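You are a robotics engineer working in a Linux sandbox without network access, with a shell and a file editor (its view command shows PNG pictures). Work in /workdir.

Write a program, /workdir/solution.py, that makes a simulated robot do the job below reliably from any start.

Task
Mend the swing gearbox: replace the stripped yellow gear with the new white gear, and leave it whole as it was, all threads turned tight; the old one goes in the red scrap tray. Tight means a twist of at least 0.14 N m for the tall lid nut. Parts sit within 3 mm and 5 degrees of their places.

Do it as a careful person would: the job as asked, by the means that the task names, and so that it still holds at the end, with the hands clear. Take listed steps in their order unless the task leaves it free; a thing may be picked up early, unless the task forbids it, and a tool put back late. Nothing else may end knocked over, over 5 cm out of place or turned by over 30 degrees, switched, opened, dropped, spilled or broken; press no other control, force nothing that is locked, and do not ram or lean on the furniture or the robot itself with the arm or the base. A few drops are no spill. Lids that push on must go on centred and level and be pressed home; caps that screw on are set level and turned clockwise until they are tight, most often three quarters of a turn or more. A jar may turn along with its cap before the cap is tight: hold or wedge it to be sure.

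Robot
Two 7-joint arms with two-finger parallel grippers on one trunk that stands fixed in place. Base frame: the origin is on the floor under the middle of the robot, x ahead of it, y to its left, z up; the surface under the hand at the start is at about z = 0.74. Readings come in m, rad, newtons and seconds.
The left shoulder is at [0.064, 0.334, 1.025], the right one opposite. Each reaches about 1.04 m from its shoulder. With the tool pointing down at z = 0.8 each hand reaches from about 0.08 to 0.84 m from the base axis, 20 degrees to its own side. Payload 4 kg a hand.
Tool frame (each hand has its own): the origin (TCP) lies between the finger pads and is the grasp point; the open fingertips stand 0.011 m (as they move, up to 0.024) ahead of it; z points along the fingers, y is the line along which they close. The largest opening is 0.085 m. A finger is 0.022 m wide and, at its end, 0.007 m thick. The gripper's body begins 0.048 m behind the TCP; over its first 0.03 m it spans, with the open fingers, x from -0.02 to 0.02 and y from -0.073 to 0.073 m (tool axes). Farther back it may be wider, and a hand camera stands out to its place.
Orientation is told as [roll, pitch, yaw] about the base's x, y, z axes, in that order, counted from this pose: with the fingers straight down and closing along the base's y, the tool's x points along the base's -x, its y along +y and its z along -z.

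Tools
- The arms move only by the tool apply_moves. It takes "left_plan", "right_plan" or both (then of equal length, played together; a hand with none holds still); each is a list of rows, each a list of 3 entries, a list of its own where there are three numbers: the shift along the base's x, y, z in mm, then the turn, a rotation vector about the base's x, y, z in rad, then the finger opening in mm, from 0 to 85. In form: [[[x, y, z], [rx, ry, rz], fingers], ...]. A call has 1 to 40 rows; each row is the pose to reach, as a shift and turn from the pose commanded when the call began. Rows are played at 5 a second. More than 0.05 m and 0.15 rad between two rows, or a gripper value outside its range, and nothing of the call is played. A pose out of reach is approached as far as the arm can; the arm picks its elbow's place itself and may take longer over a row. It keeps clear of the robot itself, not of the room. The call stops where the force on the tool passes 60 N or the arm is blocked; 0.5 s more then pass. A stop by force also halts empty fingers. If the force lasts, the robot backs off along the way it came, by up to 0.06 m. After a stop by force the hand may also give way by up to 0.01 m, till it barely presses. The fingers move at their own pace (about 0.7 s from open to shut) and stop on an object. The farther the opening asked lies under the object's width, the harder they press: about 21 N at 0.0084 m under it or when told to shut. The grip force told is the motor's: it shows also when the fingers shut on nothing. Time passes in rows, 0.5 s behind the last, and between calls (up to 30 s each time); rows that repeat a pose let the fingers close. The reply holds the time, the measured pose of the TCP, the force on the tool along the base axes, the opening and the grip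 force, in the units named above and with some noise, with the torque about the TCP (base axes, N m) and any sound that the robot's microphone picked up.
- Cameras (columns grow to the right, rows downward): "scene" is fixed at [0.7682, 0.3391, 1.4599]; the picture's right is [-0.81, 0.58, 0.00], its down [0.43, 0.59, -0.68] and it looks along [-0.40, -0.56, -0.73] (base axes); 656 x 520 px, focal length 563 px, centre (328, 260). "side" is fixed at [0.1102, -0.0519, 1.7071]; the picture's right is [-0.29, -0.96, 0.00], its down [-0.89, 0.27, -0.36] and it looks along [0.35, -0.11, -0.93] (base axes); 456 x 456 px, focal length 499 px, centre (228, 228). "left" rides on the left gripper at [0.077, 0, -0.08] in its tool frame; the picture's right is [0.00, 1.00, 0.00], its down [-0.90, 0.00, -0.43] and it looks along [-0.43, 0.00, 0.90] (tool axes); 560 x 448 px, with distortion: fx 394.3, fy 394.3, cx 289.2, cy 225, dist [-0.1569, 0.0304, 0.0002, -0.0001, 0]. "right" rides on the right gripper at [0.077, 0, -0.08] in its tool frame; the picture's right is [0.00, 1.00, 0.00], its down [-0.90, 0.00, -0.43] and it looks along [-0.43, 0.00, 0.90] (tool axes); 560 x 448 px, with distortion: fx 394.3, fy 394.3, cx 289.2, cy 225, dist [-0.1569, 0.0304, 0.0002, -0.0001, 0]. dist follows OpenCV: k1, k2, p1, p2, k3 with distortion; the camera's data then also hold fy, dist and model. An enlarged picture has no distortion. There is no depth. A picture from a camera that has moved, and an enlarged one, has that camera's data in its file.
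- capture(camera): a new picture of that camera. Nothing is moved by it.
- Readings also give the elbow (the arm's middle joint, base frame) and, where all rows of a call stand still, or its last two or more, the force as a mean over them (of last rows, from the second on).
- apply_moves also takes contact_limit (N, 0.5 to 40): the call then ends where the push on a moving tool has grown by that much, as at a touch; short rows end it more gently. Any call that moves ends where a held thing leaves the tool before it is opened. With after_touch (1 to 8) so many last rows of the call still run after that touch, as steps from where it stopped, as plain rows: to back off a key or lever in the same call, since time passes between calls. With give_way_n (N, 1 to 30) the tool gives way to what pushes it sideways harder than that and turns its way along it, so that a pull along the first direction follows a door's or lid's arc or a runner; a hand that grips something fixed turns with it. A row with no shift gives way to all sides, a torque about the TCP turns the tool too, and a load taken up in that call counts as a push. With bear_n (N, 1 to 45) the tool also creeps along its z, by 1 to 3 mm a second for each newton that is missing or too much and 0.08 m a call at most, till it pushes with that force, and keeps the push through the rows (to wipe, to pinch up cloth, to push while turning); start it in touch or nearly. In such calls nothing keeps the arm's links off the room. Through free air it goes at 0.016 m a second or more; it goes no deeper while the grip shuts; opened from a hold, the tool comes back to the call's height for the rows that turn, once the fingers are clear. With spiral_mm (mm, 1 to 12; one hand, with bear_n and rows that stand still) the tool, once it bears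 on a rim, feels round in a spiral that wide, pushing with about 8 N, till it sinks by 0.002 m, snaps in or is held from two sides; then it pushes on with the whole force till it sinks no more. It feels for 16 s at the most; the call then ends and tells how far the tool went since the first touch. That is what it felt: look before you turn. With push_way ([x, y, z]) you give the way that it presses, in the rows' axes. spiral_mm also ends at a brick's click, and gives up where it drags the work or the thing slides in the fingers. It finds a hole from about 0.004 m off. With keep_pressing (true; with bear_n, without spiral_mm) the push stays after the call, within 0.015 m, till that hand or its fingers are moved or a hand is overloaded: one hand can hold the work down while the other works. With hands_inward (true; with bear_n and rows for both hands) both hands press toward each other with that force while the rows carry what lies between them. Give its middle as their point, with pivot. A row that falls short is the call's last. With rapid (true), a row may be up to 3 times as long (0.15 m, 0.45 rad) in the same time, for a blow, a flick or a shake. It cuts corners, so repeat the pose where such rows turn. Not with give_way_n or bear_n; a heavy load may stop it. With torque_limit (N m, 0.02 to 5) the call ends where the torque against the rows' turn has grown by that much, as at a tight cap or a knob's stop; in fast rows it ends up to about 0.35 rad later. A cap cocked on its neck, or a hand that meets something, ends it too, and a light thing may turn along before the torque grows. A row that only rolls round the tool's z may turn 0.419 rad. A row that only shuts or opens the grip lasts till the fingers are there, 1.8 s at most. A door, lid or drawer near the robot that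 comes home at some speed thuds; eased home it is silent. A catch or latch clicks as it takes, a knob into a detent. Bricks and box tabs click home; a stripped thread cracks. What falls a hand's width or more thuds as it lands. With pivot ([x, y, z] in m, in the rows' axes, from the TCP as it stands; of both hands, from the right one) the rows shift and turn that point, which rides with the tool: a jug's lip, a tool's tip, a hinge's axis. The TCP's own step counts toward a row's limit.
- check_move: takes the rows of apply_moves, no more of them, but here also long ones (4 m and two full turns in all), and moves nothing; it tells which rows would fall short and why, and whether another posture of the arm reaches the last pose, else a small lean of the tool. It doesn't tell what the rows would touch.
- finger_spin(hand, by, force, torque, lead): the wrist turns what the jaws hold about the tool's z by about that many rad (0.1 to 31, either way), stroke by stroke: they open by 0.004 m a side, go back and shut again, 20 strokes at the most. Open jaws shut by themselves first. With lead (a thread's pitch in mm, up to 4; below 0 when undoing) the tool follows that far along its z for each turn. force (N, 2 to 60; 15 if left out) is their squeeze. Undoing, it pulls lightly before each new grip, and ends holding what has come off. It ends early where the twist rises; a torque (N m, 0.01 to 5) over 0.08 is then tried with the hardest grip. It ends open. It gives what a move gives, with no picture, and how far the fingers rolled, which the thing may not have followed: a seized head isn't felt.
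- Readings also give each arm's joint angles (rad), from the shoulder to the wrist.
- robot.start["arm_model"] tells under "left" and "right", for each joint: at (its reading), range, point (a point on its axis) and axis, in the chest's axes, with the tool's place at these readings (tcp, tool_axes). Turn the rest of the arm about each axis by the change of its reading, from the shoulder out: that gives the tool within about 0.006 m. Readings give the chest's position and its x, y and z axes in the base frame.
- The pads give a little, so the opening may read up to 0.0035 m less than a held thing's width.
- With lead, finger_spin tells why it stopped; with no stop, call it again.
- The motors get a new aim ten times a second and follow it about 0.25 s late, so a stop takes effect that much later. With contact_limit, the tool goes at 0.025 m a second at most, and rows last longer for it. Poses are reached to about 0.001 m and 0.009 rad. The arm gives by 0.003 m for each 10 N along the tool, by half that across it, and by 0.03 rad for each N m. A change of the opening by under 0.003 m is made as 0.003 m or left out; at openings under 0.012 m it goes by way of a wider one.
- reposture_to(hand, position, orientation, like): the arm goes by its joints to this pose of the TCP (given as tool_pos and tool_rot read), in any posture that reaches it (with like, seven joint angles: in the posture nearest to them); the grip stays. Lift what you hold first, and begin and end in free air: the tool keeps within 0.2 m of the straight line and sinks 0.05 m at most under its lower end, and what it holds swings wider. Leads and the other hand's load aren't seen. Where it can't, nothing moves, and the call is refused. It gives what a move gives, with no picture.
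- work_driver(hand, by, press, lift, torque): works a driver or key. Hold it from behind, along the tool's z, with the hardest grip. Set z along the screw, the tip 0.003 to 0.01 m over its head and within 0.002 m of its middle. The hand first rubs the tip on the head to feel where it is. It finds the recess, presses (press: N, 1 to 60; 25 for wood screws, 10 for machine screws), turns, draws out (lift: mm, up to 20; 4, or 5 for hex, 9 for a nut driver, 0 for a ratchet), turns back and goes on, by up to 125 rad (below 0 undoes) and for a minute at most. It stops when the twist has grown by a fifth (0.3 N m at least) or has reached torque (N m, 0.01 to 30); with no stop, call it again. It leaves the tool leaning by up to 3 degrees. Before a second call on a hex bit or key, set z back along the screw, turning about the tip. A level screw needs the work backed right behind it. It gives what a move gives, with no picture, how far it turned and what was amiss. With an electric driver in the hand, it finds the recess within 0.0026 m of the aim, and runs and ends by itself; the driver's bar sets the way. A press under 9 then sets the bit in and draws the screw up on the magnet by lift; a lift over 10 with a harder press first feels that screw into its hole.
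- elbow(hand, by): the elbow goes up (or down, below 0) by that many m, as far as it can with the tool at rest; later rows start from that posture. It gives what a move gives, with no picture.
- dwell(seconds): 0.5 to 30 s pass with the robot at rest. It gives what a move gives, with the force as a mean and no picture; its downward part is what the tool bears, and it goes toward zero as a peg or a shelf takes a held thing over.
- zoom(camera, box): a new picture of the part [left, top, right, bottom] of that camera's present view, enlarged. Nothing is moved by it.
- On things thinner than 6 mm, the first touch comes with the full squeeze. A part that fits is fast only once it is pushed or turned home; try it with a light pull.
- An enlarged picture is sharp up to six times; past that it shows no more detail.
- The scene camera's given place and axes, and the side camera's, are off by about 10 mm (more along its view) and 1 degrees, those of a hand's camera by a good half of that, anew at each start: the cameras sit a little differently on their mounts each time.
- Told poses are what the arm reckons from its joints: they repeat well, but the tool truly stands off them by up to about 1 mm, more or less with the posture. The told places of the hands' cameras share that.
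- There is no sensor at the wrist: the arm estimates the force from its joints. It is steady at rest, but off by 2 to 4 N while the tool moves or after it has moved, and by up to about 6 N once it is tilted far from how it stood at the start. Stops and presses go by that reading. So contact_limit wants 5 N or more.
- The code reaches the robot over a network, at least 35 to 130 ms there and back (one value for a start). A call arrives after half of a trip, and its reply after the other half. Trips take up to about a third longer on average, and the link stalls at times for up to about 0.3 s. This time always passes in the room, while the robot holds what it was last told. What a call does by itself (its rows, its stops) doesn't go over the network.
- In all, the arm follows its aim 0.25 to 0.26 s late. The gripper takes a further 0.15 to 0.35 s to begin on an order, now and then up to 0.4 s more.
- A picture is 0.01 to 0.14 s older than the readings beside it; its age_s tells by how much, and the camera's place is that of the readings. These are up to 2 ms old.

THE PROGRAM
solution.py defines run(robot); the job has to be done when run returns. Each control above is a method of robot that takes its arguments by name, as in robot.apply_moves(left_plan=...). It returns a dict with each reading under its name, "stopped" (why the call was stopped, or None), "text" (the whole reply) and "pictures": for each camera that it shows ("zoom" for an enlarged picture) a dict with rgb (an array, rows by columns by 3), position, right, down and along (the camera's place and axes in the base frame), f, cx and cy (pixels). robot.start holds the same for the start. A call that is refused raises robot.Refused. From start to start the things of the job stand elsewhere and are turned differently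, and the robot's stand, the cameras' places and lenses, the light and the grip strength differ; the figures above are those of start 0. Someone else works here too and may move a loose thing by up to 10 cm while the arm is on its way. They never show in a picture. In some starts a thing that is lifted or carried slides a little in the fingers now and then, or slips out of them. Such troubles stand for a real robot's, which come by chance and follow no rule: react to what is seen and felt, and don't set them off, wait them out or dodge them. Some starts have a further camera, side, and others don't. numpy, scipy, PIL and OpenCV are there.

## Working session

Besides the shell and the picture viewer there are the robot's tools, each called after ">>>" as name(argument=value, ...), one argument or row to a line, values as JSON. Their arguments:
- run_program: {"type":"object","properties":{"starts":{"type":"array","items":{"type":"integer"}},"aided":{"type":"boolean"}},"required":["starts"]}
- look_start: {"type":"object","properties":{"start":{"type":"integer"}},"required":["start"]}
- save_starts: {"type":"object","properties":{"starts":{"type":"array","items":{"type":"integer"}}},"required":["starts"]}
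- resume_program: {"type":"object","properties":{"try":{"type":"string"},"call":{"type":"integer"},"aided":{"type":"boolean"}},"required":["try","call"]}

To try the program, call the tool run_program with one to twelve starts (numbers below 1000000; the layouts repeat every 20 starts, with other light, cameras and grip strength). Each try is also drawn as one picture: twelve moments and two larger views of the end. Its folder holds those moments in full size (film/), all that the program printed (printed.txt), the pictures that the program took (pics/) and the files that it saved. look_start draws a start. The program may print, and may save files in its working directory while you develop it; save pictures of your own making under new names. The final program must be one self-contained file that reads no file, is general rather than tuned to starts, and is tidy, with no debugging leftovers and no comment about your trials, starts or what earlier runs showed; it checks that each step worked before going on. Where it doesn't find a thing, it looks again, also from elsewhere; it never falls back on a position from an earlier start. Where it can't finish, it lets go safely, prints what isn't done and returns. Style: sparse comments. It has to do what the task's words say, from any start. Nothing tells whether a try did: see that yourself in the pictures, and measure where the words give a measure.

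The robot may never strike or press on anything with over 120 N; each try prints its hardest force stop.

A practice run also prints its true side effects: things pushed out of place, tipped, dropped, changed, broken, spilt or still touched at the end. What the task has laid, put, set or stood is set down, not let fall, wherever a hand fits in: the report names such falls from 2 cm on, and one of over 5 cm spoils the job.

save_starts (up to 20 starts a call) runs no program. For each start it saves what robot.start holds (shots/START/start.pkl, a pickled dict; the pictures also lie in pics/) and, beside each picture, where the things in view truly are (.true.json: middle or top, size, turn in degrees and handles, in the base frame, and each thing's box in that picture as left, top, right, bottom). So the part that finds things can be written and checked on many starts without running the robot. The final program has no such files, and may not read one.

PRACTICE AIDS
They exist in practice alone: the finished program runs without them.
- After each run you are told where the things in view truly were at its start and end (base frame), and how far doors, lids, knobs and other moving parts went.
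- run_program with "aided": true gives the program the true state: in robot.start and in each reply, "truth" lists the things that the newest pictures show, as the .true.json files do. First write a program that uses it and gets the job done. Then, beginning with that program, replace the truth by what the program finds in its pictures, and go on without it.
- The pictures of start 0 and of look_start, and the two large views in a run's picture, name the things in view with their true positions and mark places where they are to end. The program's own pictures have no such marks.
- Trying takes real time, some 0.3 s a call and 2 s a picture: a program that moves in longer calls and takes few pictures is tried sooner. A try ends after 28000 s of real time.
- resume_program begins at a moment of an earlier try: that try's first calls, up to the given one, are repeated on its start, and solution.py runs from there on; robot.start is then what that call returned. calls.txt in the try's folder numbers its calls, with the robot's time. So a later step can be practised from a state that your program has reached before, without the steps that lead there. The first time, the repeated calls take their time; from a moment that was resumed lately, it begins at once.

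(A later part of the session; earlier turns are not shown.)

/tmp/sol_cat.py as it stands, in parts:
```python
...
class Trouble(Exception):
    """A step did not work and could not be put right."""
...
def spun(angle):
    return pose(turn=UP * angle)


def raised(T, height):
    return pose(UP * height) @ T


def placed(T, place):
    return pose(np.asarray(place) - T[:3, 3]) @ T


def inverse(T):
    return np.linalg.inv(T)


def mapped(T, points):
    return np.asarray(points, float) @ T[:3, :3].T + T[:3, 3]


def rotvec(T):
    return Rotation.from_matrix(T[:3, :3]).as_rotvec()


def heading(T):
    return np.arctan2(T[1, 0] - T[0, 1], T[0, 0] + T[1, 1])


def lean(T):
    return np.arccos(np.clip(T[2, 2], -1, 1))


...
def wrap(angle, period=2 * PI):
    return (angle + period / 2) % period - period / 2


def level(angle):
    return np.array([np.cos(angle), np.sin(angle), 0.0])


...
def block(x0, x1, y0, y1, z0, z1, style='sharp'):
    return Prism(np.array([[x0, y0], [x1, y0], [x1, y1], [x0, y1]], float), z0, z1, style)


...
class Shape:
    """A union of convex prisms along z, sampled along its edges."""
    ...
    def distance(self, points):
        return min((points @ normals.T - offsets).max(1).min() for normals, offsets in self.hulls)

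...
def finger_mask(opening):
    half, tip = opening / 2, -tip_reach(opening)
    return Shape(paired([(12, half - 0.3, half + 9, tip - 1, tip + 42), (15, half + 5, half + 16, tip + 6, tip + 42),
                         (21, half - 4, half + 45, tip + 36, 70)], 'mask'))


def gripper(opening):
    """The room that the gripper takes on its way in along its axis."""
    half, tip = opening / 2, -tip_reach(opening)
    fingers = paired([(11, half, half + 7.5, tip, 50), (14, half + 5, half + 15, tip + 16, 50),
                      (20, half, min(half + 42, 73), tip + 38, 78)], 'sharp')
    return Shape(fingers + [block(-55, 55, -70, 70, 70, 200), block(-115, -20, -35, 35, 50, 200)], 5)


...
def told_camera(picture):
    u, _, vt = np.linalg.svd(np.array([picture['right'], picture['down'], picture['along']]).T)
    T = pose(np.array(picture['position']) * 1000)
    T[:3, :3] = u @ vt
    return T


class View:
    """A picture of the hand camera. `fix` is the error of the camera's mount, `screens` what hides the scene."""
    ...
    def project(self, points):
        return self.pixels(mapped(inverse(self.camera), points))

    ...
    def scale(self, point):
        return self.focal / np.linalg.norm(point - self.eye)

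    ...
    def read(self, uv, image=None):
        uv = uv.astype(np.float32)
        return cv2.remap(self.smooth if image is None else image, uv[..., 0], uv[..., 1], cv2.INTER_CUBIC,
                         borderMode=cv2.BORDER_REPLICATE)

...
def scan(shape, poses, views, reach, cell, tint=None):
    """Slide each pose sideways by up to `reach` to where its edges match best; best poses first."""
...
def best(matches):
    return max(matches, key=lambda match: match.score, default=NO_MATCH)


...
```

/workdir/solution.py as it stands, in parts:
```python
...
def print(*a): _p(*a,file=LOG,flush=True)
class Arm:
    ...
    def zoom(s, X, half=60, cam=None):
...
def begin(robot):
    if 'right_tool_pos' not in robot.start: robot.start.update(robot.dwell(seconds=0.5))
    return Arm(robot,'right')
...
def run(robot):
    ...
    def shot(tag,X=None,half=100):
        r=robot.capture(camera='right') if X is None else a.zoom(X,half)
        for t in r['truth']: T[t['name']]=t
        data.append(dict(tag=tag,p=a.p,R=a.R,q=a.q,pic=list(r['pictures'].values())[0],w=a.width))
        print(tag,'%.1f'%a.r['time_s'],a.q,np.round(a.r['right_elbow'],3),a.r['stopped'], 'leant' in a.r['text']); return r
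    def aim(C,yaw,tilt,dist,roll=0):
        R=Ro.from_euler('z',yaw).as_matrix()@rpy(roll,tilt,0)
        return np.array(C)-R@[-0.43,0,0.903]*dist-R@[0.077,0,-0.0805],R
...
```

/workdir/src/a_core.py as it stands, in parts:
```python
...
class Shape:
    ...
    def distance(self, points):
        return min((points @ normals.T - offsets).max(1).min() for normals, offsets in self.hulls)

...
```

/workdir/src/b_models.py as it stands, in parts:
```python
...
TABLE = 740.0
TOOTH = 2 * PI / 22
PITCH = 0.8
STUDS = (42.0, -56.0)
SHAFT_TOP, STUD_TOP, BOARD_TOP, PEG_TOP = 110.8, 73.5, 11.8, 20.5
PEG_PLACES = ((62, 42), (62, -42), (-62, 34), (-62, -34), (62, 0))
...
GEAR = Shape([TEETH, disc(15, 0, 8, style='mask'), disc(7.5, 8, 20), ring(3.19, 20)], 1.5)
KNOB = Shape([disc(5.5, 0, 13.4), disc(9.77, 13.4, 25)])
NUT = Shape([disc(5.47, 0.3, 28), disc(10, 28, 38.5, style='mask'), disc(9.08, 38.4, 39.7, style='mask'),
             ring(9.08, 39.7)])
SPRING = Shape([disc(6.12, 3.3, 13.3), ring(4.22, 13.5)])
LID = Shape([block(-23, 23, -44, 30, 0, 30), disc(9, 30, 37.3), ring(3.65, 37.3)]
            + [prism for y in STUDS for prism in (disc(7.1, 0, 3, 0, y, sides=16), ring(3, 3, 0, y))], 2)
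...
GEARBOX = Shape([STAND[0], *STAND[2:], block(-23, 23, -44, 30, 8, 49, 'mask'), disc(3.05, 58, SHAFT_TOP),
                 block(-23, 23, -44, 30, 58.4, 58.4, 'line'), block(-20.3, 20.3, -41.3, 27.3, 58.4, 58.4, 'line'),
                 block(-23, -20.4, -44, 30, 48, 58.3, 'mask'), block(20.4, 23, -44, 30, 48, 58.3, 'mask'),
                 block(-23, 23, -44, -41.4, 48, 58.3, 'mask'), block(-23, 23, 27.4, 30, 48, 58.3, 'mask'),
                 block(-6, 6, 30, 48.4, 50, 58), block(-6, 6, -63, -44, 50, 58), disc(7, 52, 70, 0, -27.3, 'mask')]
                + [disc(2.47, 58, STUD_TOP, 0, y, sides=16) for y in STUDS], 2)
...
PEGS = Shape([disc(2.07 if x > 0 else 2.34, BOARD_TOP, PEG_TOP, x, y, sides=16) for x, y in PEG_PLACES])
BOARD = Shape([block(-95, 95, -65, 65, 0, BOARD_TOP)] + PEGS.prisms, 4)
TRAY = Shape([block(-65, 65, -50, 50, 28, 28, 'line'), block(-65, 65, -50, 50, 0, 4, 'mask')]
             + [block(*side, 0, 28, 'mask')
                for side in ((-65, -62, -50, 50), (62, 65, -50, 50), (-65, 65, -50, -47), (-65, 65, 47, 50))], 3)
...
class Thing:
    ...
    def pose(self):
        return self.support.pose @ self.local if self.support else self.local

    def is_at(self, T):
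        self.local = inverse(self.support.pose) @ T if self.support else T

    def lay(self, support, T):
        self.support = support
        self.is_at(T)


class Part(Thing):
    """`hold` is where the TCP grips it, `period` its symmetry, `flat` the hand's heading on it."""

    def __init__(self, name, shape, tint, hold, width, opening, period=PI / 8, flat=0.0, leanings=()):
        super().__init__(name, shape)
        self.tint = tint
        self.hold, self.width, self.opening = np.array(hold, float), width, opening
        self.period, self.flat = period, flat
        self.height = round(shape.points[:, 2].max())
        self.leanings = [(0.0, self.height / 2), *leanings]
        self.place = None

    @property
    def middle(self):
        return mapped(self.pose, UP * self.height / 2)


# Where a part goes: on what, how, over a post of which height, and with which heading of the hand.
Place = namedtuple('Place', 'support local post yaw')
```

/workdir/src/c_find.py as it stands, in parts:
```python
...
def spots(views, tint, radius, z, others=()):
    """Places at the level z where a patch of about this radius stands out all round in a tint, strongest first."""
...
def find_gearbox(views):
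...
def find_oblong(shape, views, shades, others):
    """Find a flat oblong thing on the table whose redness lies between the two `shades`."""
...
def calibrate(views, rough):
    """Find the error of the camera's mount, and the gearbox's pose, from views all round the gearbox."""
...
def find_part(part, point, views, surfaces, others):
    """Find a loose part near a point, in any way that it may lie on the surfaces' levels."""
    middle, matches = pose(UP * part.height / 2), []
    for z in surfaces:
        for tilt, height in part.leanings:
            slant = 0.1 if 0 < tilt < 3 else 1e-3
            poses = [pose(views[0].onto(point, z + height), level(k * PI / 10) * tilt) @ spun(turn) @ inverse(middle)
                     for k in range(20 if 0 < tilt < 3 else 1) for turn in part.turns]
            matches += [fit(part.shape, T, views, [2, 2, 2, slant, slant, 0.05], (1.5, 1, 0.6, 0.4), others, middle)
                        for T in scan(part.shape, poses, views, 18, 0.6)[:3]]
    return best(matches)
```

```bash
cd /workdir && python3 - <<'EOF'
s=open('src/c_find.py').read()
s=s.replace("[2, 2, 2, slant, slant, 0.05], (1.5, 1, 0.6, 0.4), others, middle)","[2, 2, 2, slant, slant, 0.05], (2.2, 1.5, 1, 0.6, 0.4), others, middle)")
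open('src/c_find.py','w').write(s)
s=open('src/b_models.py').read()
a=s.index("class Part"); b=s.index("# Where a part goes")
s=s[:a]+'''class Part(Thing):
    """A part that gets handled.

    `hold` is where the TCP grips it and `flat` the hand's heading there, `period` the turn after which
    it looks the same, `leanings` the tilts and heights of its middle with which it may lie.
    """

    def __init__(self, name, shape, tint, hold, width, opening, period=None, flat=0.0, leanings=()):
        super().__init__(name, shape)
        self.tint, self.hold, self.width, self.opening, self.flat = tint, np.array(hold, float), width, opening, flat
        self.period = period or PI / 8
        self.turns = np.arange(0, period, 0.072) if period else [0.0]
        self.spin_slack = 0.05 if period else 1e-4
        self.height = round(shape.points[:, 2].max())
        self.leanings = [(0.0, self.height / 2), *leanings]
        self.seat = self.place = None

    @property
    def middle(self):
        return mapped(self.pose, UP * self.height / 2)


'''+s[b:]
open('src/b_models.py','w').write(s)
EOF
cat > src/d_hand.py <<'EOF'

# ---------------------------------------------------------------- the arm

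CAMERA, SIGHT = np.array([-77.0, 0.0, 80.0]), np.array([0.43, 0.0, -0.903])
LOWEST_YAW = 0.45
INWARD_POSTURE = [1.2, 0.25, 0.8, 1.7, 0.15, 1.45, -2.0]


class Dropped(Exception):
    """The part has left the fingers."""


def viewpoint(point, yaw, tilt, distance, roll=0.0):
    """The pose of the hand from which its camera looks straight at a point."""
    T = spun(yaw) @ pose(turn=[0, tilt, 0]) @ pose(turn=[roll, 0, 0])
    return placed(T, point - mapped(T, CAMERA + SIGHT * distance))


def wrist_yaw(T):
    """The heading as an angle within the wrist's range."""
    return (heading(T) - LOWEST_YAW) % (2 * PI) + LOWEST_YAW


class Hand:
    """The right gripper. Its frame is the tool's, turned so that z points up when the fingers point down."""

    def __init__(self, robot):
        self.robot, self.fix, self.mounts, self.opening, self.held = robot, np.eye(4), [], 85.0, None
        self.note(robot.start)
        self.aim = self.pose

    def note(self, reply):
        self.pose = pose(np.array(reply['right_tool_pos']) * 1000, Rotation.from_euler('xyz', reply['right_tool_rot']).as_rotvec())
        self.width = reply['right_grip_width'] * 1000
        self.wrist = reply['right_joint angles'][6]
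        self.stopped, self.text = reply['stopped'] or '', reply['text']

    def path(self, targets, step):
        poses, A, middle = [], self.aim, self.wrist + 3.3
        yaw = middle + wrap(heading(A) - middle)
        for B in targets:
            a = np.r_[A[:3, 3], yaw, rotvec(spun(-yaw) @ A)]
            yaw = yaw + wrap(heading(B) - yaw) if abs(wrap(heading(B) - yaw)) < 0.1 else wrist_yaw(B)
            b = np.r_[B[:3, 3], yaw, rotvec(spun(-yaw) @ B)]
            count = int(max(gap(A, B) / step, np.linalg.norm((b - a)[3:]) / 0.14)) + 1
            poses += [pose(x[:3], UP * x[3]) @ pose(turn=x[4:]) for x in np.linspace(a, b, count + 1)[1:]]
            A = B
        return poses

    def rows(self, poses):
        rows, turn = [], np.zeros(3)
        for T in poses:
            short = rotvec(T @ inverse(self.aim))
            long = short * (1 - 2 * PI / (np.linalg.norm(short) + 1e-12))
            turn = min(short, long, key=lambda way: np.linalg.norm(way - turn))
            rows.append([(T - self.aim)[:3, 3].tolist(), turn.tolist(), float(self.opening)])
        return rows

    def move(self, *targets, step=40, rest=0, **options):
        """Go through the targets in rows of `step` mm; tells whether nothing stopped the hand."""
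        poses = self.path(targets, step)
        poses += poses[-1:] * rest
        for first in range(0, len(poses), 40):
            self.note(self.robot.apply_moves(right_plan=self.rows(poses[first:first + 40]), **options))
            self.aim = self.pose if self.stopped or 'bear_n' in options else poses[first:first + 40][-1]
            if self.held and self.width < self.held.width - 5:
                raise Dropped()
            if self.stopped:
                return False
        return True

    def settle(self):
        """In free air, bring the idea of the commanded pose nearer to where the hand really is."""
        error = inverse(self.aim) @ self.pose
        self.aim = self.aim @ pose(error[:3, 3] / 2, rotvec(error) / 2)

    def fingers(self, opening):
        self.opening = opening
        self.move(self.aim, rest=1)

    def press(self, force, spiral):
        self.move(self.aim, rest=2, bear_n=force, spiral_mm=spiral)

    def twist(self, torque):
        """Turn on clockwise what is between the fingers; tells whether it took that torque."""
        self.note(self.robot.finger_spin(hand='right', by=2.0, force=20, torque=torque, lead=PITCH))
        self.aim, self.opening = self.pose, self.width
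        return 'torque' in self.stopped

    def reposture(self, T):
        orientation = Rotation.from_matrix(T[:3, :3]).as_euler('xyz').tolist()
        self.note(self.robot.reposture_to(hand='right', position=(T[:3, 3] / 1000).tolist(), orientation=orientation,
                                          like=INWARD_POSTURE))
        self.aim = self.pose

    def view(self, reply):
        picture = next(iter(reply['pictures'].values()))
        told = told_camera(picture)
        if 'zoom' not in reply['pictures']:
            self.mounts.append(inverse(self.pose) @ told)
            self.pose = told @ inverse(np.mean(self.mounts, axis=0))
        return View(picture, self.fix, [(finger_mask(self.width), self.pose)])

    def look(self, *points, margin=22):
        """A picture, and an enlarged one of the given points."""
        wide = self.view(self.robot.capture(camera='right'))
        if not points:
            return [wide]
        uv, size = wide.project(np.array(points)), np.array(wide.rgb.shape[1::-1])
        half = size * np.clip(((np.ptp(uv, axis=0) / 2 + margin * wide.scale(points[0])) / size).max(), 0.1, 0.45)
        centre = np.clip((uv.min(0) + uv.max(0)) / 2, half, size - half)
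        box = np.r_[centre - half, centre + half].astype(int).tolist()
        return [wide, self.view(self.robot.zoom(camera='right', box=box))]


def park_left_arm(robot):
    shift = np.array([280.0, 500.0, 1130.0]) - np.array(robot.start['left_tool_pos']) * 1000
    steps = np.linspace(0, shift, int(np.linalg.norm(shift) / 45) + 2)[1:]
    robot.apply_moves(left_plan=[[step.tolist(), [0, 0, 0], 85] for step in steps])

EOF
cat > src/e_job.py <<'EOF'

# ---------------------------------------------------------------- the job

SURVEY = [(390, -300), (390, -130), (390, 40)]
WIDER_SURVEY = [(300, -220), (500, -220), (500, 0), (300, 0), (390, 170)]
ROUND_GEARBOX = [(PI / 2, 0, 180, 0), (PI / 2, 0.35, 190, 0), (PI / 2 + 0.6, 0, 200, 0.3),
                 (PI, 0, 200, 0), (3 * PI / 2, 0, 200, 0), (PI + 0.6, 0.35, 260, 0)]
CRUISE = TABLE + 134
SEEN = 0.32
STROKE = (0.9, 5.9)


class Job:
    def __init__(self, robot):
        self.hand = Hand(robot)
        self.table = Thing('table', Shape([block(-2000, 2000, -2000, 2000, -100, 0, 'mask')]))
        self.table.is_at(pose(UP * TABLE))
        self.gearbox, self.board, self.tray = Thing('gearbox', GEARBOX), Thing('board', BOARD), Thing('tray', TRAY)
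        self.knob = Part('knob', KNOB, blue, (0, 0, 35), 19.7, 34)
        self.nuts = [Part('lid nut', NUT, yellow, (0, 0, 54), 19.8, 31) for _ in STUDS]
        self.lid = Part('lid', LID, white, (0, -7, 34), 45.9, 58, 2 * PI, PI / 2)
        self.spring = Part('spring', SPRING, white, (0, 0, 25), 14.0, 25)
        self.old, self.new = (Part(name, GEAR, tint, (0, 0, 33), 14.8, 19.5, TOOTH, PI / 2, [(0.62, 17)])
                              for name, tint in (('old gear', yellow), ('new gear', white)))
        self.fitted = [self.knob, *self.nuts, self.lid, self.spring, self.old]
        self.things = [self.gearbox, self.board, self.tray, self.new, *self.fitted]

    def others(self, *things):
        return [(other.shape, other.pose) for other in self.things if other not in things and other.local is not None]

    # ---- getting about

    def travel(self, target):
        """Go to a pose over the work, by way of a height that clears everything."""
        hand, here = self.hand, self.hand.aim
        height = CRUISE + (hand.held.hold[2] + 2 if hand.held else 24)
        above = [raised(T, max(0, height - T[2, 3])) for T in (here, target)]
        if np.hypot(*(target - here)[:2, 3]) < 4 and abs(wrap(heading(target) - heading(here))) < 0.1:
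            arrived = hand.move(target, step=5, rest=1, contact_limit=10)
        elif gap(above[1], target) < 1:
            arrived = hand.move(*above, rest=2)
        else:
            arrived = hand.move(*above) and hand.move(target, step=5, rest=1, contact_limit=10)
        if not arrived:
            hand.move(raised(hand.aim, 25), rest=2)
        hand.settle()
        return arrived

    def look_at(self, point, yaw=PI / 2, tilt=0.2, distance=280, roll=0.0, zoom=False):
        self.travel(viewpoint(np.asarray(point, float), yaw, tilt, distance, roll))
        return self.hand.look(*[point] * zoom, margin=42)

    def clearance(self, room, T, others):
        points, back = mapped(T, room.points), inverse(T)
        return min(min(shape.distance(mapped(inverse(P), points)), room.distance(mapped(back @ P, shape.points)))
                   for shape, P in others + [(self.table.shape, self.table.pose)])

    def roomy(self, poses, part, yaw):
        """Of these poses of the hand, the one nearest to a heading that leaves room round the gripper."""
        room, others = gripper(part.opening), self.others(part)
        poses = sorted((T for T in poses if 0.8 < wrist_yaw(T) < 6.4), key=lambda T: abs(wrist_yaw(T) - yaw))
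        return max(poses, key=lambda T: min(self.clearance(room, T, others), 1.5 if part.place else 5))

    # ---- finding

    def survey(self, places):
        return [self.look_at((x, y, TABLE), PI / 2, 0.35, 440)[0] for x, y in places]

    def find_everything(self):
        self.hand.reposture(viewpoint(np.r_[SURVEY[0], TABLE], PI / 2, 0.35, 440))
        views = self.survey(SURVEY)
        rough = find_gearbox(views)
        if rough.score < 0.5:
            views += self.survey(WIDER_SURVEY)
            rough = find_gearbox(views)
        if rough.score < 0.3:
            raise Trouble('the gearbox was not found')
        rough = pose([*rough.pose[:2, 3], TABLE]) @ spun(heading(rough.pose))
        close = [self.look_at(mapped(rough, [0, -7, 90]), *way)[0] for way in ROUND_GEARBOX]
        match = calibrate(close + views[1:2], rough)
        if match.score < 0.5:
            raise Trouble('the gearbox could not be measured')
        self.hand.fix = close[0].fix
        for view in views:
            view.fix = self.hand.fix
        self.gearbox.is_at(match.pose)
        self.table.is_at(pose(UP * match.pose[2, 3]))
        self.assign_seats()
        self.find_support(self.tray, views)
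        self.find_support(self.board, views)
        self.seek(self.new, views)

    def assign_seats(self):
        seats = [(self.knob, 0, 99, SHAFT_TOP, PI), (self.lid, 0, 58, SHAFT_TOP, PI / 2),
                 (self.spring, 0, 72, SHAFT_TOP, PI / 2), (self.old, 0, 52, SHAFT_TOP, PI / 2)]
        for part, y, z, top, yaw in seats + [(nut, y, 62, STUD_TOP, PI) for nut, y in zip(self.nuts, STUDS)]:
            part.seat = part.place = Place(self.gearbox, pose([0, y, z]), top - z, yaw + heading(self.gearbox.pose))
            part.support, part.local = self.gearbox, part.seat.local

    def find_support(self, thing, views=()):
        """Find the tray or the board, or the gearbox anew."""
        for places in ([] if views else SURVEY), WIDER_SURVEY:
            views = [*views, *self.survey(places)]
            others = self.others(thing, *(part for part in self.things if part.support is thing))
            if thing is self.gearbox:
                match = best(follow(GEARBOX, thing.pose, [view], self.others(thing), 120) for view in views)
            else:
                match = find_oblong(thing.shape, views, (95, 255) if thing is self.tray else (15, 95), others)
            if match.pose is None:
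                continue
            T = pose([*match.pose[:2, 3], self.table.pose[2, 3]]) @ spun(heading(match.pose))
            close = self.look_at(T[:3, 3], PI if thing is self.tray else PI / 2)
            T, score = follow(thing.shape, T, close, others, 10)
            if thing is self.board:
                T, _ = best(fit(PEGS, T @ spun(turn), close, [1.5, 1.5, 0.5, 1e-3, 1e-3, 0.02], (2, 1.2, 0.8), others)
                            for turn in (0, PI))
            if score > 0.25:
                return thing.is_at(T)
        raise Trouble(f'the {thing.name} was not found')

    def seek(self, part, views=()):
        """Find a loose part: first where it last was, then all over the table."""
        last = None if part.local is None else part.middle
        part.support = part.local = part.place = None
        surfaces = self.table.pose[2, 3] + np.array([0, BOARD_TOP])
        for places in None, SURVEY, WIDER_SURVEY:
            views = self.survey(places) if places else views or self.look_at((*last[:2], TABLE), distance=330)
            for point in spots(views, part.tint, 16, TABLE + 15, self.others(self.board, self.tray))[:3]:
                close = [self.look_at(point, yaw, 0.1, 260, zoom=True)[1] for yaw in (PI / 2, PI)]
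                match = find_part(part, point, close, surfaces, self.others())
                if match.score > SEEN:
                    return part.lay(self.table, match.pose)
        raise Trouble(f'the {part.name} was not found')

    def track(self, support, views):
        """Bring the pose of a support up to date; tells whether it stood about where it was believed."""
        if support is self.table:
            return True
        before = support.pose
        T, score = follow(support.shape, before, views, self.others(support), 15)
        if support is self.board:
            pegs = fit(PEGS, T, views, [0.6, 0.6, 0.1, 1e-4, 1e-4, 0.005], (1, 0.6, 0.4), self.others(support))
            T = pegs.pose
        if score < 0.22:
            self.find_support(support)
            return False
        support.is_at(T)
        return gap(before, T) < 4

    def sight(self, part, views):
        """Measure a part where it is believed to stand; tells whether it is there."""
        play = 0.7 if part.place and part.place.post and part is not self.spring else 2.0
        slant = 0.02 if lean(part.pose) > 0.05 else 1e-3
        turns = part.turns if part is self.old else [0.0]
        match = best(fit(part.shape, part.pose @ spun(wrap(turn, part.period)), views,
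                         [play, play, 0.1, slant, slant, part.spin_slack], (1.5 * play, 1, 0.6, 0.4), self.others(part))
                     for turn in turns)
        if match.score > SEEN:
            part.is_at(match.pose)
        return match.score > SEEN

    def sight_held(self, part, views):
        """Measure how the part sits between the pads, where it may have slid and swung."""
        axes, others = inverse(part.local) @ pose(-UP * 15), self.others(part)
        firm = fit(part.shape, part.pose, views, [0.3, 0.3, 0.15, 0.003, 0.003, part.spin_slack], (1, 0.6, 0.4), others, axes)
        part.is_at(firm.pose)
        return firm.score

    # ---- handling

    def grasp_pose(self, part):
        turns = part.flat + np.arange(0, 2 * PI - 0.01, min(part.period, PI))
        yaw = part.place.yaw if part.place else PI / 2
        return self.roomy([part.pose @ pose(part.hold) @ spun(turn) for turn in turns], part, yaw)

    def take(self, part):
        hand = self.hand
        for _ in range(5):
            post = part.place.post if part.place else 0
            hover = pose(UP * (max(post, part.height) + 38 - part.hold[2]))
            hand.opening = part.opening + 12
            arrived = self.travel(self.grasp_pose(part) @ hover)
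            views = hand.look(part.middle, margin=12 + part.width * 0.8)
            hand.settle()
            if not self.track(part.support, views):
                continue
            if not self.sight(part, views):
                self.seek(part)
            elif arrived and self.grip(part, self.grasp_pose(part), hover):
                return
        raise Trouble(f'the {part.name} could not be taken')

    def grip(self, part, grasp, hover):
        hand = self.hand
        hand.opening = part.opening
        if part in self.nuts and part.place is part.seat:
            grasp = placed(spun(STROKE[0]), grasp[:3, 3])
        hand.move(grasp @ hover, rest=1)
        hand.settle()
        hand.move(grasp, step=4, contact_limit=7)
        if gap(hand.pose, grasp) < 2.5:
            hand.fingers(part.width - 9)
            if abs(hand.width - part.width) < 2:
                if part in self.nuts and part.place is part.seat:
                    self.unscrew(part)
                if self.draw_off(part):
                    return True
            hand.held = None
            hand.fingers(part.opening)
        hand.move(hand.aim @ hover, step=10)
        return False

    def draw_off(self, part):
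        hand, place = self.hand, part.place
        part.lay(hand, part.pose)
        hand.held, part.place = part, None
        if hand.move(raised(hand.aim, (place.post if place else 0) + 14), step=4, contact_limit=14):
            return True
        raise Trouble(f'the {part.name} is stuck')

    def stroke(self, nut, start, end, squeeze, **options):
        """Turn a nut from one heading of the hand to another, following its thread."""
        hand = self.hand
        grasp = mapped(nut.pose, nut.hold)
        if hand.opening > nut.width:
            hand.move(pose(grasp) @ spun(start))
            hand.settle()
            hand.move(pose(grasp) @ spun(start))
            hand.fingers(nut.width - squeeze)
        rise = (end - start) * PITCH / (2 * PI)
        nut.is_at(raised(nut.pose, rise))
        return hand.move(pose(grasp + UP * rise) @ spun(end), **options)

    def unscrew(self, nut):
        hand = self.hand
        for count in range(12):
            self.stroke(nut, *STROKE, 9)
            if count >= 5:
                turned = hand.aim
                free = hand.move(raised(turned, 5), step=1, contact_limit=6)
                if free:
                    return nut.is_at(raised(nut.pose, 5))
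                hand.move(turned, step=2)
            hand.fingers(nut.opening)
        raise Trouble('a lid nut would not come off')

    def screw(self, nut):
        hand = self.hand
        nut.is_at(raised(nut.seat.support.pose @ nut.seat.local, 3.5))
        self.stroke(nut, wrist_yaw(hand.aim), STROKE[0], 9)
        for _ in range(6):
            hand.fingers(nut.opening)
            if not self.stroke(nut, *STROKE[::-1], 4.5, torque_limit=0.12):
                break
        nut.local = nut.seat.local
        for torque in 0.2, 0.17, 0.15:
            hand.fingers(nut.opening)
            hand.move(pose(mapped(nut.pose, nut.hold)) @ spun(3.5))
            if hand.twist(torque):
                return True
        return False

    def placing_pose(self, part, place):
        seat = place.support.pose @ place.local
        turns = np.arange(0, 2 * PI - 0.01, part.period)
        return self.roomy([seat @ spun(turn) @ inverse(part.local) for turn in turns], part, place.yaw)

    def put(self, part, place):
        hand, hover = self.hand, place.post + 14
        for _ in range(6):
            part.place = place
            arrived = self.travel(raised(self.placing_pose(part, place), hover))
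            seat = place.support.pose @ place.local
            views = hand.look(part.middle, mapped(seat, UP * place.post), margin=8 + part.width * 0.8)
            hand.settle()
            self.sight_held(part, views)
            if self.track(place.support, views) and arrived and self.lower(part, place):
                break
        else:
            raise Trouble(f'the {part.name} would not go in its place')
        hand.held = None
        part.support, part.local = place.support, place.local @ spun(heading(inverse(seat) @ part.pose))
        done = self.screw(part) if part in self.nuts and place is part.seat else True
        hand.fingers(part.opening)
        top = place.support.pose[2, 3] + place.local[2, 3] + max(place.post, part.height)
        hand.move(raised(hand.aim, top + 38 - hand.aim[2, 3]), step=10, rest=2)
        views = hand.look(part.middle, margin=12 + part.width * 0.8)
        hand.settle()
        self.track(place.support, views)
        return self.sight(part, views) and done

    def lower(self, part, place):
        """Lower the held part over its post, feeling for the hole if need be; tells whether it is down."""
        hand, target = self.hand, self.placing_pose(part, place)
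        fitting = place is part.seat
        depth = 3.5 if fitting and part in self.nuts else 0.0
        hand.move(raised(target, place.post + 8), step=5, rest=1)
        hand.settle()
        hand.move(raised(target, place.post + 6), raised(target, depth - 1.5), step=2, contact_limit=6)
        if fitting and part is self.knob:
            hand.press(15, 3)
        elif place.post and hand.pose[2, 3] > target[2, 3] + depth + 1.5:
            hand.press(8, 3)
        if hand.pose[2, 3] < target[2, 3] + depth + 1.5:
            return True
        hand.move(raised(hand.aim, target[2, 3] + place.post + 14 - hand.aim[2, 3]), step=4, contact_limit=14)
        return False

    def shift(self, part, place):
        for _ in range(4):
            try:
                self.take(part)
                if self.put(part, place):
                    return
            except Dropped:
                self.hand.held = None
                self.hand.opening = 60
                self.seek(part)
        raise Trouble(f'the {part.name} could not be put in its place')

    def free_spot(self, part):
        """A place on the table that is clear of everything else, near the gearbox."""
        others = self.others(part)
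        places = [self.gearbox.pose[:3, 3] + radius * level(PI + turn)
                  for radius in (100, 125) for turn in np.arange(-1.2, 1.3, 0.2)]
        place = max(places, key=lambda place: min(shape.distance(mapped(inverse(T), [place + UP * 3])) for shape, T in others))
        return Place(self.table, pose([*place[:2], 0]), 0, PI / 2)

    def peg(self, index):
        return Place(self.board, pose([*PEG_PLACES[index], BOARD_TOP]), PEG_TOP - BOARD_TOP, PI / 2)

    def mend(self):
        self.find_everything()
        if lean(self.new.pose) > 0.1 or BOARD.distance(mapped(inverse(self.board.pose), [self.new.middle])) < 35:
            self.shift(self.new, self.free_spot(self.new))
        turn = PI * round(wrap(heading(self.gearbox.pose) - heading(self.board.pose)) / PI)
        parking = {self.knob: self.peg(2), self.nuts[0]: self.peg(0), self.nuts[1]: self.peg(1),
                   self.lid: Place(self.board, pose([0, 0, BOARD_TOP]) @ spun(turn), 0, PI / 2), self.spring: self.peg(3),
                   self.old: Place(self.tray, pose(UP * 4), 0, PI)}
        for part in self.fitted[:-1]:
            self.shift(part, parking[part])
        self.take(self.old)
        self.new.seat = self.old.seat._replace(local=self.old.seat.local @ spun(heading(inverse(self.gearbox.pose) @ self.old.pose)))
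        self.put(self.old, parking[self.old])
        for part in self.new, self.spring, self.lid, *self.nuts, self.knob:
            self.shift(part, part.seat)
        self.hand.opening = 85
        self.look_at(self.gearbox.pose[:3, 3], distance=400)


def run(robot):
    park_left_arm(robot)
    job = Job(robot)
    try:
        job.mend()
        print('The gearbox is mended.')
    except Trouble as trouble:
        print(f'Not done: {trouble}.')
EOF
cat >> src/c_find.py <<'EOF'

def follow(shape, T, views, others, reach):
    """Measure anew a thing that stands on the table and may have been shifted by up to `reach`."""
    slack = [2, 2, 0.05, 1e-4, 1e-4, 0.02]
    match = fit(shape, T, views, slack, (2, 1.2, 0.8, 0.5), others)
    if match.score > 0.5:
        return match
    poses = scan(shape, [T @ spun(turn) for turn in np.arange(-6, 7) * 0.03], views[:1], reach, 1.5)
    moved = best(fit(shape, T, views, slack, (2, 1.2, 0.8, 0.5), others) for T in poses[:2])
    return moved if moved.score > 1.25 * match.score else match

EOF
cat > src/z_dev.py <<'EOF'


# ======== development only ========
import pickle, time, traceback
np.set_printoptions(precision=2, suppress=True, linewidth=200)
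_LOG = open('log.txt', 'w'); _S = dict(t=0., ey=0., truth={}, views=[], job=None, n=0)
def log(*a): print('%6.1f #%d' % (_S['t'], _S['n']), *a, file=_LOG, flush=True)
def fmt(T): return 'None' if T is None else '%s r%s' % (T[:3, 3].round(2), np.r_[rotvec(spun(-heading(T)) @ T)[:2], heading(T)].round(3).tolist())
class _Robot:
    def __init__(s, r): s._r = r; s.start = r.start; s.Refused = r.Refused
    def __getattr__(s, name):
        f = getattr(s._r, name)
        def call(**kw):
            rep = f(**kw); _S['n'] += 1
            if 'time_s' in rep: _S['t'] = rep['time_s']
            for t in rep.get('truth', []):
                if 'centre' not in t: continue
                key = t['name'] + (str(int(t['centre'][1] > _S.get('gy', 0))) if 'nut' in t['name'] else '')
                new = (tuple(t['centre']), t.get('yaw'), t.get('tilt'))
                if _S['truth'].get(key) != new and 'leaflet' not in key and 'shorts' not in key: log('        TRUE', t['name'], *new)
                _S['truth'][key] = new
            if 'right_tool_pos' in rep:
                _S['ey'] = min(_S['ey'], rep['right_elbow'][1])
                extra = [l[:150] for l in rep['text'].split('\n') if l and not l.startswith(('left_', 'right_', 'chest', 'time_s', 'right joints'))]
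                opt = {k: v for k, v in kw.items() if 'plan' not in k and k not in ('position', 'orientation', 'like', 'hand')}
                log('    ', name[:6], len(kw.get('right_plan', [])), opt or '', np.array(rep['right_tool_pos']) * 1000, np.array(rep['right_tool_rot']).tolist(),
                    'F', np.array(rep['right_contact_force']), 'Tz', rep['right_wrist_torque'][2], 'w%.1f g%.0f ey%.2f q7 %.2f' % (rep['right_grip_width'] * 1000, rep['right_grip_force'], rep['right_elbow'][1], rep['right_joint angles'][6]), *extra)
            elif name == 'check_move': log('    ', rep['text'])
            return rep
        return call
def _wrap(cls, name, show):
    f = getattr(cls, name)
    def g(self, *a, **k):
        pre = show(self, a, None, True)
        if pre: log(name, pre)
        r = f(self, *a, **k)
        post = show(self, a, r, False)
        if post: log('  ->', name, post)
        return r
    setattr(cls, name, g)
for _n in ('take', 'put', 'seek', 'find_support', 'unscrew', 'screw', 'lower'):
    _wrap(Job, _n, lambda s, a, r, pre: a[0].name if pre else '%s %s %s' % (a[0].name, r, fmt(a[0].pose)))
_wrap(Job, 'track', lambda s, a, r, pre: None if pre else '%s %s %s' % (a[0].name, r, fmt(a[0].pose)))
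_wrap(Job, 'sight', lambda s, a, r, pre: None if pre else '%s %s local %s' % (a[0].name, r, fmt(a[0].local)))
_wrap(Job, 'sight_held', lambda s, a, r, pre: '%s was %s' % (a[0].name, fmt(a[0].local)) if pre else '%s %s local %s' % (a[0].name, r, fmt(a[0].local)))
_names = {id(v): k for k, v in globals().items() if isinstance(v, Shape)}
_fit = fit
def fit(shape, start, views, *a, **k):
    m = _fit(shape, start, views, *a, **k)
    if not _S.get('quiet'): log('       fit', _names.get(id(shape)), '%.2f' % m.score, 'moved', (m.pose - start)[:3, 3])
    return m
def _quiet(name):
    f = globals()[name]
    def g(*a, **k):
        _S['quiet'] = True; t = time.process_time(); m = f(*a, **k); _S['quiet'] = False
        log('  ', name, '%.2f' % m.score, fmt(m.pose), '%.1fs' % (time.process_time() - t)); return m
    globals()[name] = g
for _n in ('find_gearbox', 'find_oblong', 'calibrate', 'find_part'): _quiet(_n)
_view = Hand.view
def _viewlog(self, reply):
    v = _view(self, reply); job = _S['job']
    pic = dict(next(iter(reply['pictures'].values()))); pic['rgb'] = cv2.imencode('.png', np.asarray(pic['rgb']))[1]
    _S['views'].append(dict(n=_S['n'], t=_S['t'], pic=pic, hand=self.pose, aim=self.aim, w=self.width, fix=self.fix, held=self.held and self.held.name,
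                            things=[(t.name, _names[id(t.shape)], t.pose) for t in job.things if t.local is not None], truth=reply.get('truth')))
    if 'zoom' not in reply['pictures']: log('      look', len(_S['views']) - 1, 'pose-aim', (self.pose - self.aim)[:3, 3], (rotvec(self.pose @ inverse(self.aim)) * 1000).round())
    return v
Hand.view = _viewlog
_init = Job.__init__
def _jinit(self, robot): _S['job'] = self; _init(self, robot)
Job.__init__ = _jinit
_run = run
def run(robot):
    try: _run(_Robot(robot))
    except BaseException: log(traceback.format_exc()); print(traceback.format_exc()[-600:])
    finally:
        print('t=%.0f elbow %.2f calls %d' % (_S['t'], _S['ey'], _S['n'])); pickle.dump(_S['views'], open('views.pkl', 'wb'))
EOF
cat > dev/build.sh <<'EOF'
#!/bin/bash
cd /workdir
if [ "$1" = final ]; then cat src/[a-e]_*.py > solution.py; else cat src/[a-e]_*.py src/z_dev.py $1 > solution.py; fi
python3 -m py_compile solution.py && wc -l solution.py
EOF
chmod +x dev/build.sh; dev/build.sh; df -h /workdir | tail -1
```

```text
1091 solution.py
/dev/vda        252G  2.0G   80G   3% /
```

```bash
cd /workdir && sed -i 's/return min((points @ normals.T - offsets).max(1).min() for/return min((points @ normals.T - offsets).max(1).min(initial=np.inf) for/' src/a_core.py && dev/build.sh && python3 -m pyflakes solution.py 2>/dev/null | head
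```

```text
1091 solution.py
```

>>> run_program(
  starts=[0],
  aided=true,
)

```text
start 0: the program ran to its end; ended at 367 s after 178 calls; force stops 0; side effects: none; picture: runs/024_start0/film.png
truly, at the start (base frame, m): new white gear middle [0.273, -0.125, 0.75], turned -86.0 degrees; gearbox lid middle [0.39, -0.157, 0.816], turned -90.0 degrees; tall lid nut middle [0.39, -0.108, 0.822], turned -90.0 degrees; tall lid nut middle [0.39, -0.206, 0.822], turned -90.0 degrees; blue swing knob middle [0.39, -0.15, 0.851], turned -90.0 degrees; scrap top [0.413, -0.335, 0.744], turned -109.0 degrees; red scrap tray middle [0.413, -0.335, 0.754], turned -109.0 degrees; table fan motor middle [0.439, -0.147, 0.795], turned -90.0 degrees; gearbox parts board middle [0.355, 0.035, 0.75], turned -90.0 degrees; gearbox leaflet middle [0.683, -0.016, 0.873], turned -89.0 degrees
truly, at the end (base frame, m): new white gear middle [0.273, -0.125, 0.75], turned -86.0 degrees; gearbox lid middle [0.39, -0.157, 0.817], turned -90.0 degrees; tall lid nut middle [0.418, 0.079, 0.772], turned -43.0 degrees; tall lid nut middle [0.39, -0.206, 0.822], turned -90.0 degrees; blue swing knob middle [0.294, 0.069, 0.764], turned -179.0 degrees; scrap top [0.413, -0.335, 0.744], turned -109.0 degrees; gearbox parts board middle [0.357, 0.036, 0.75], turned -89.0 degrees; table fan motor middle [0.439, -0.147, 0.795], turned -90.0 degrees; red work shorts middle [0.437, 0.395, 0.767], its own corners (two of the hem, then the upper outer ends) [[0.48, 0.357, 0.741], [0.475, 0.484, 0.741], [0.477, 0.425, 0.753], [0.526, 0.395, 0.741]], the middle of its top edge [0.461, 0.536, 0.774], 24% lying open; gearbox leaflet middle [0.75, -0.055, 0.873],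 turned -83.0 degrees; red scrap tray middle [0.413, -0.335, 0.754], turned -109.0 degrees
Not done: the lid nut could not be put in its place.
t=366 elbow -0.34 calls 178
```

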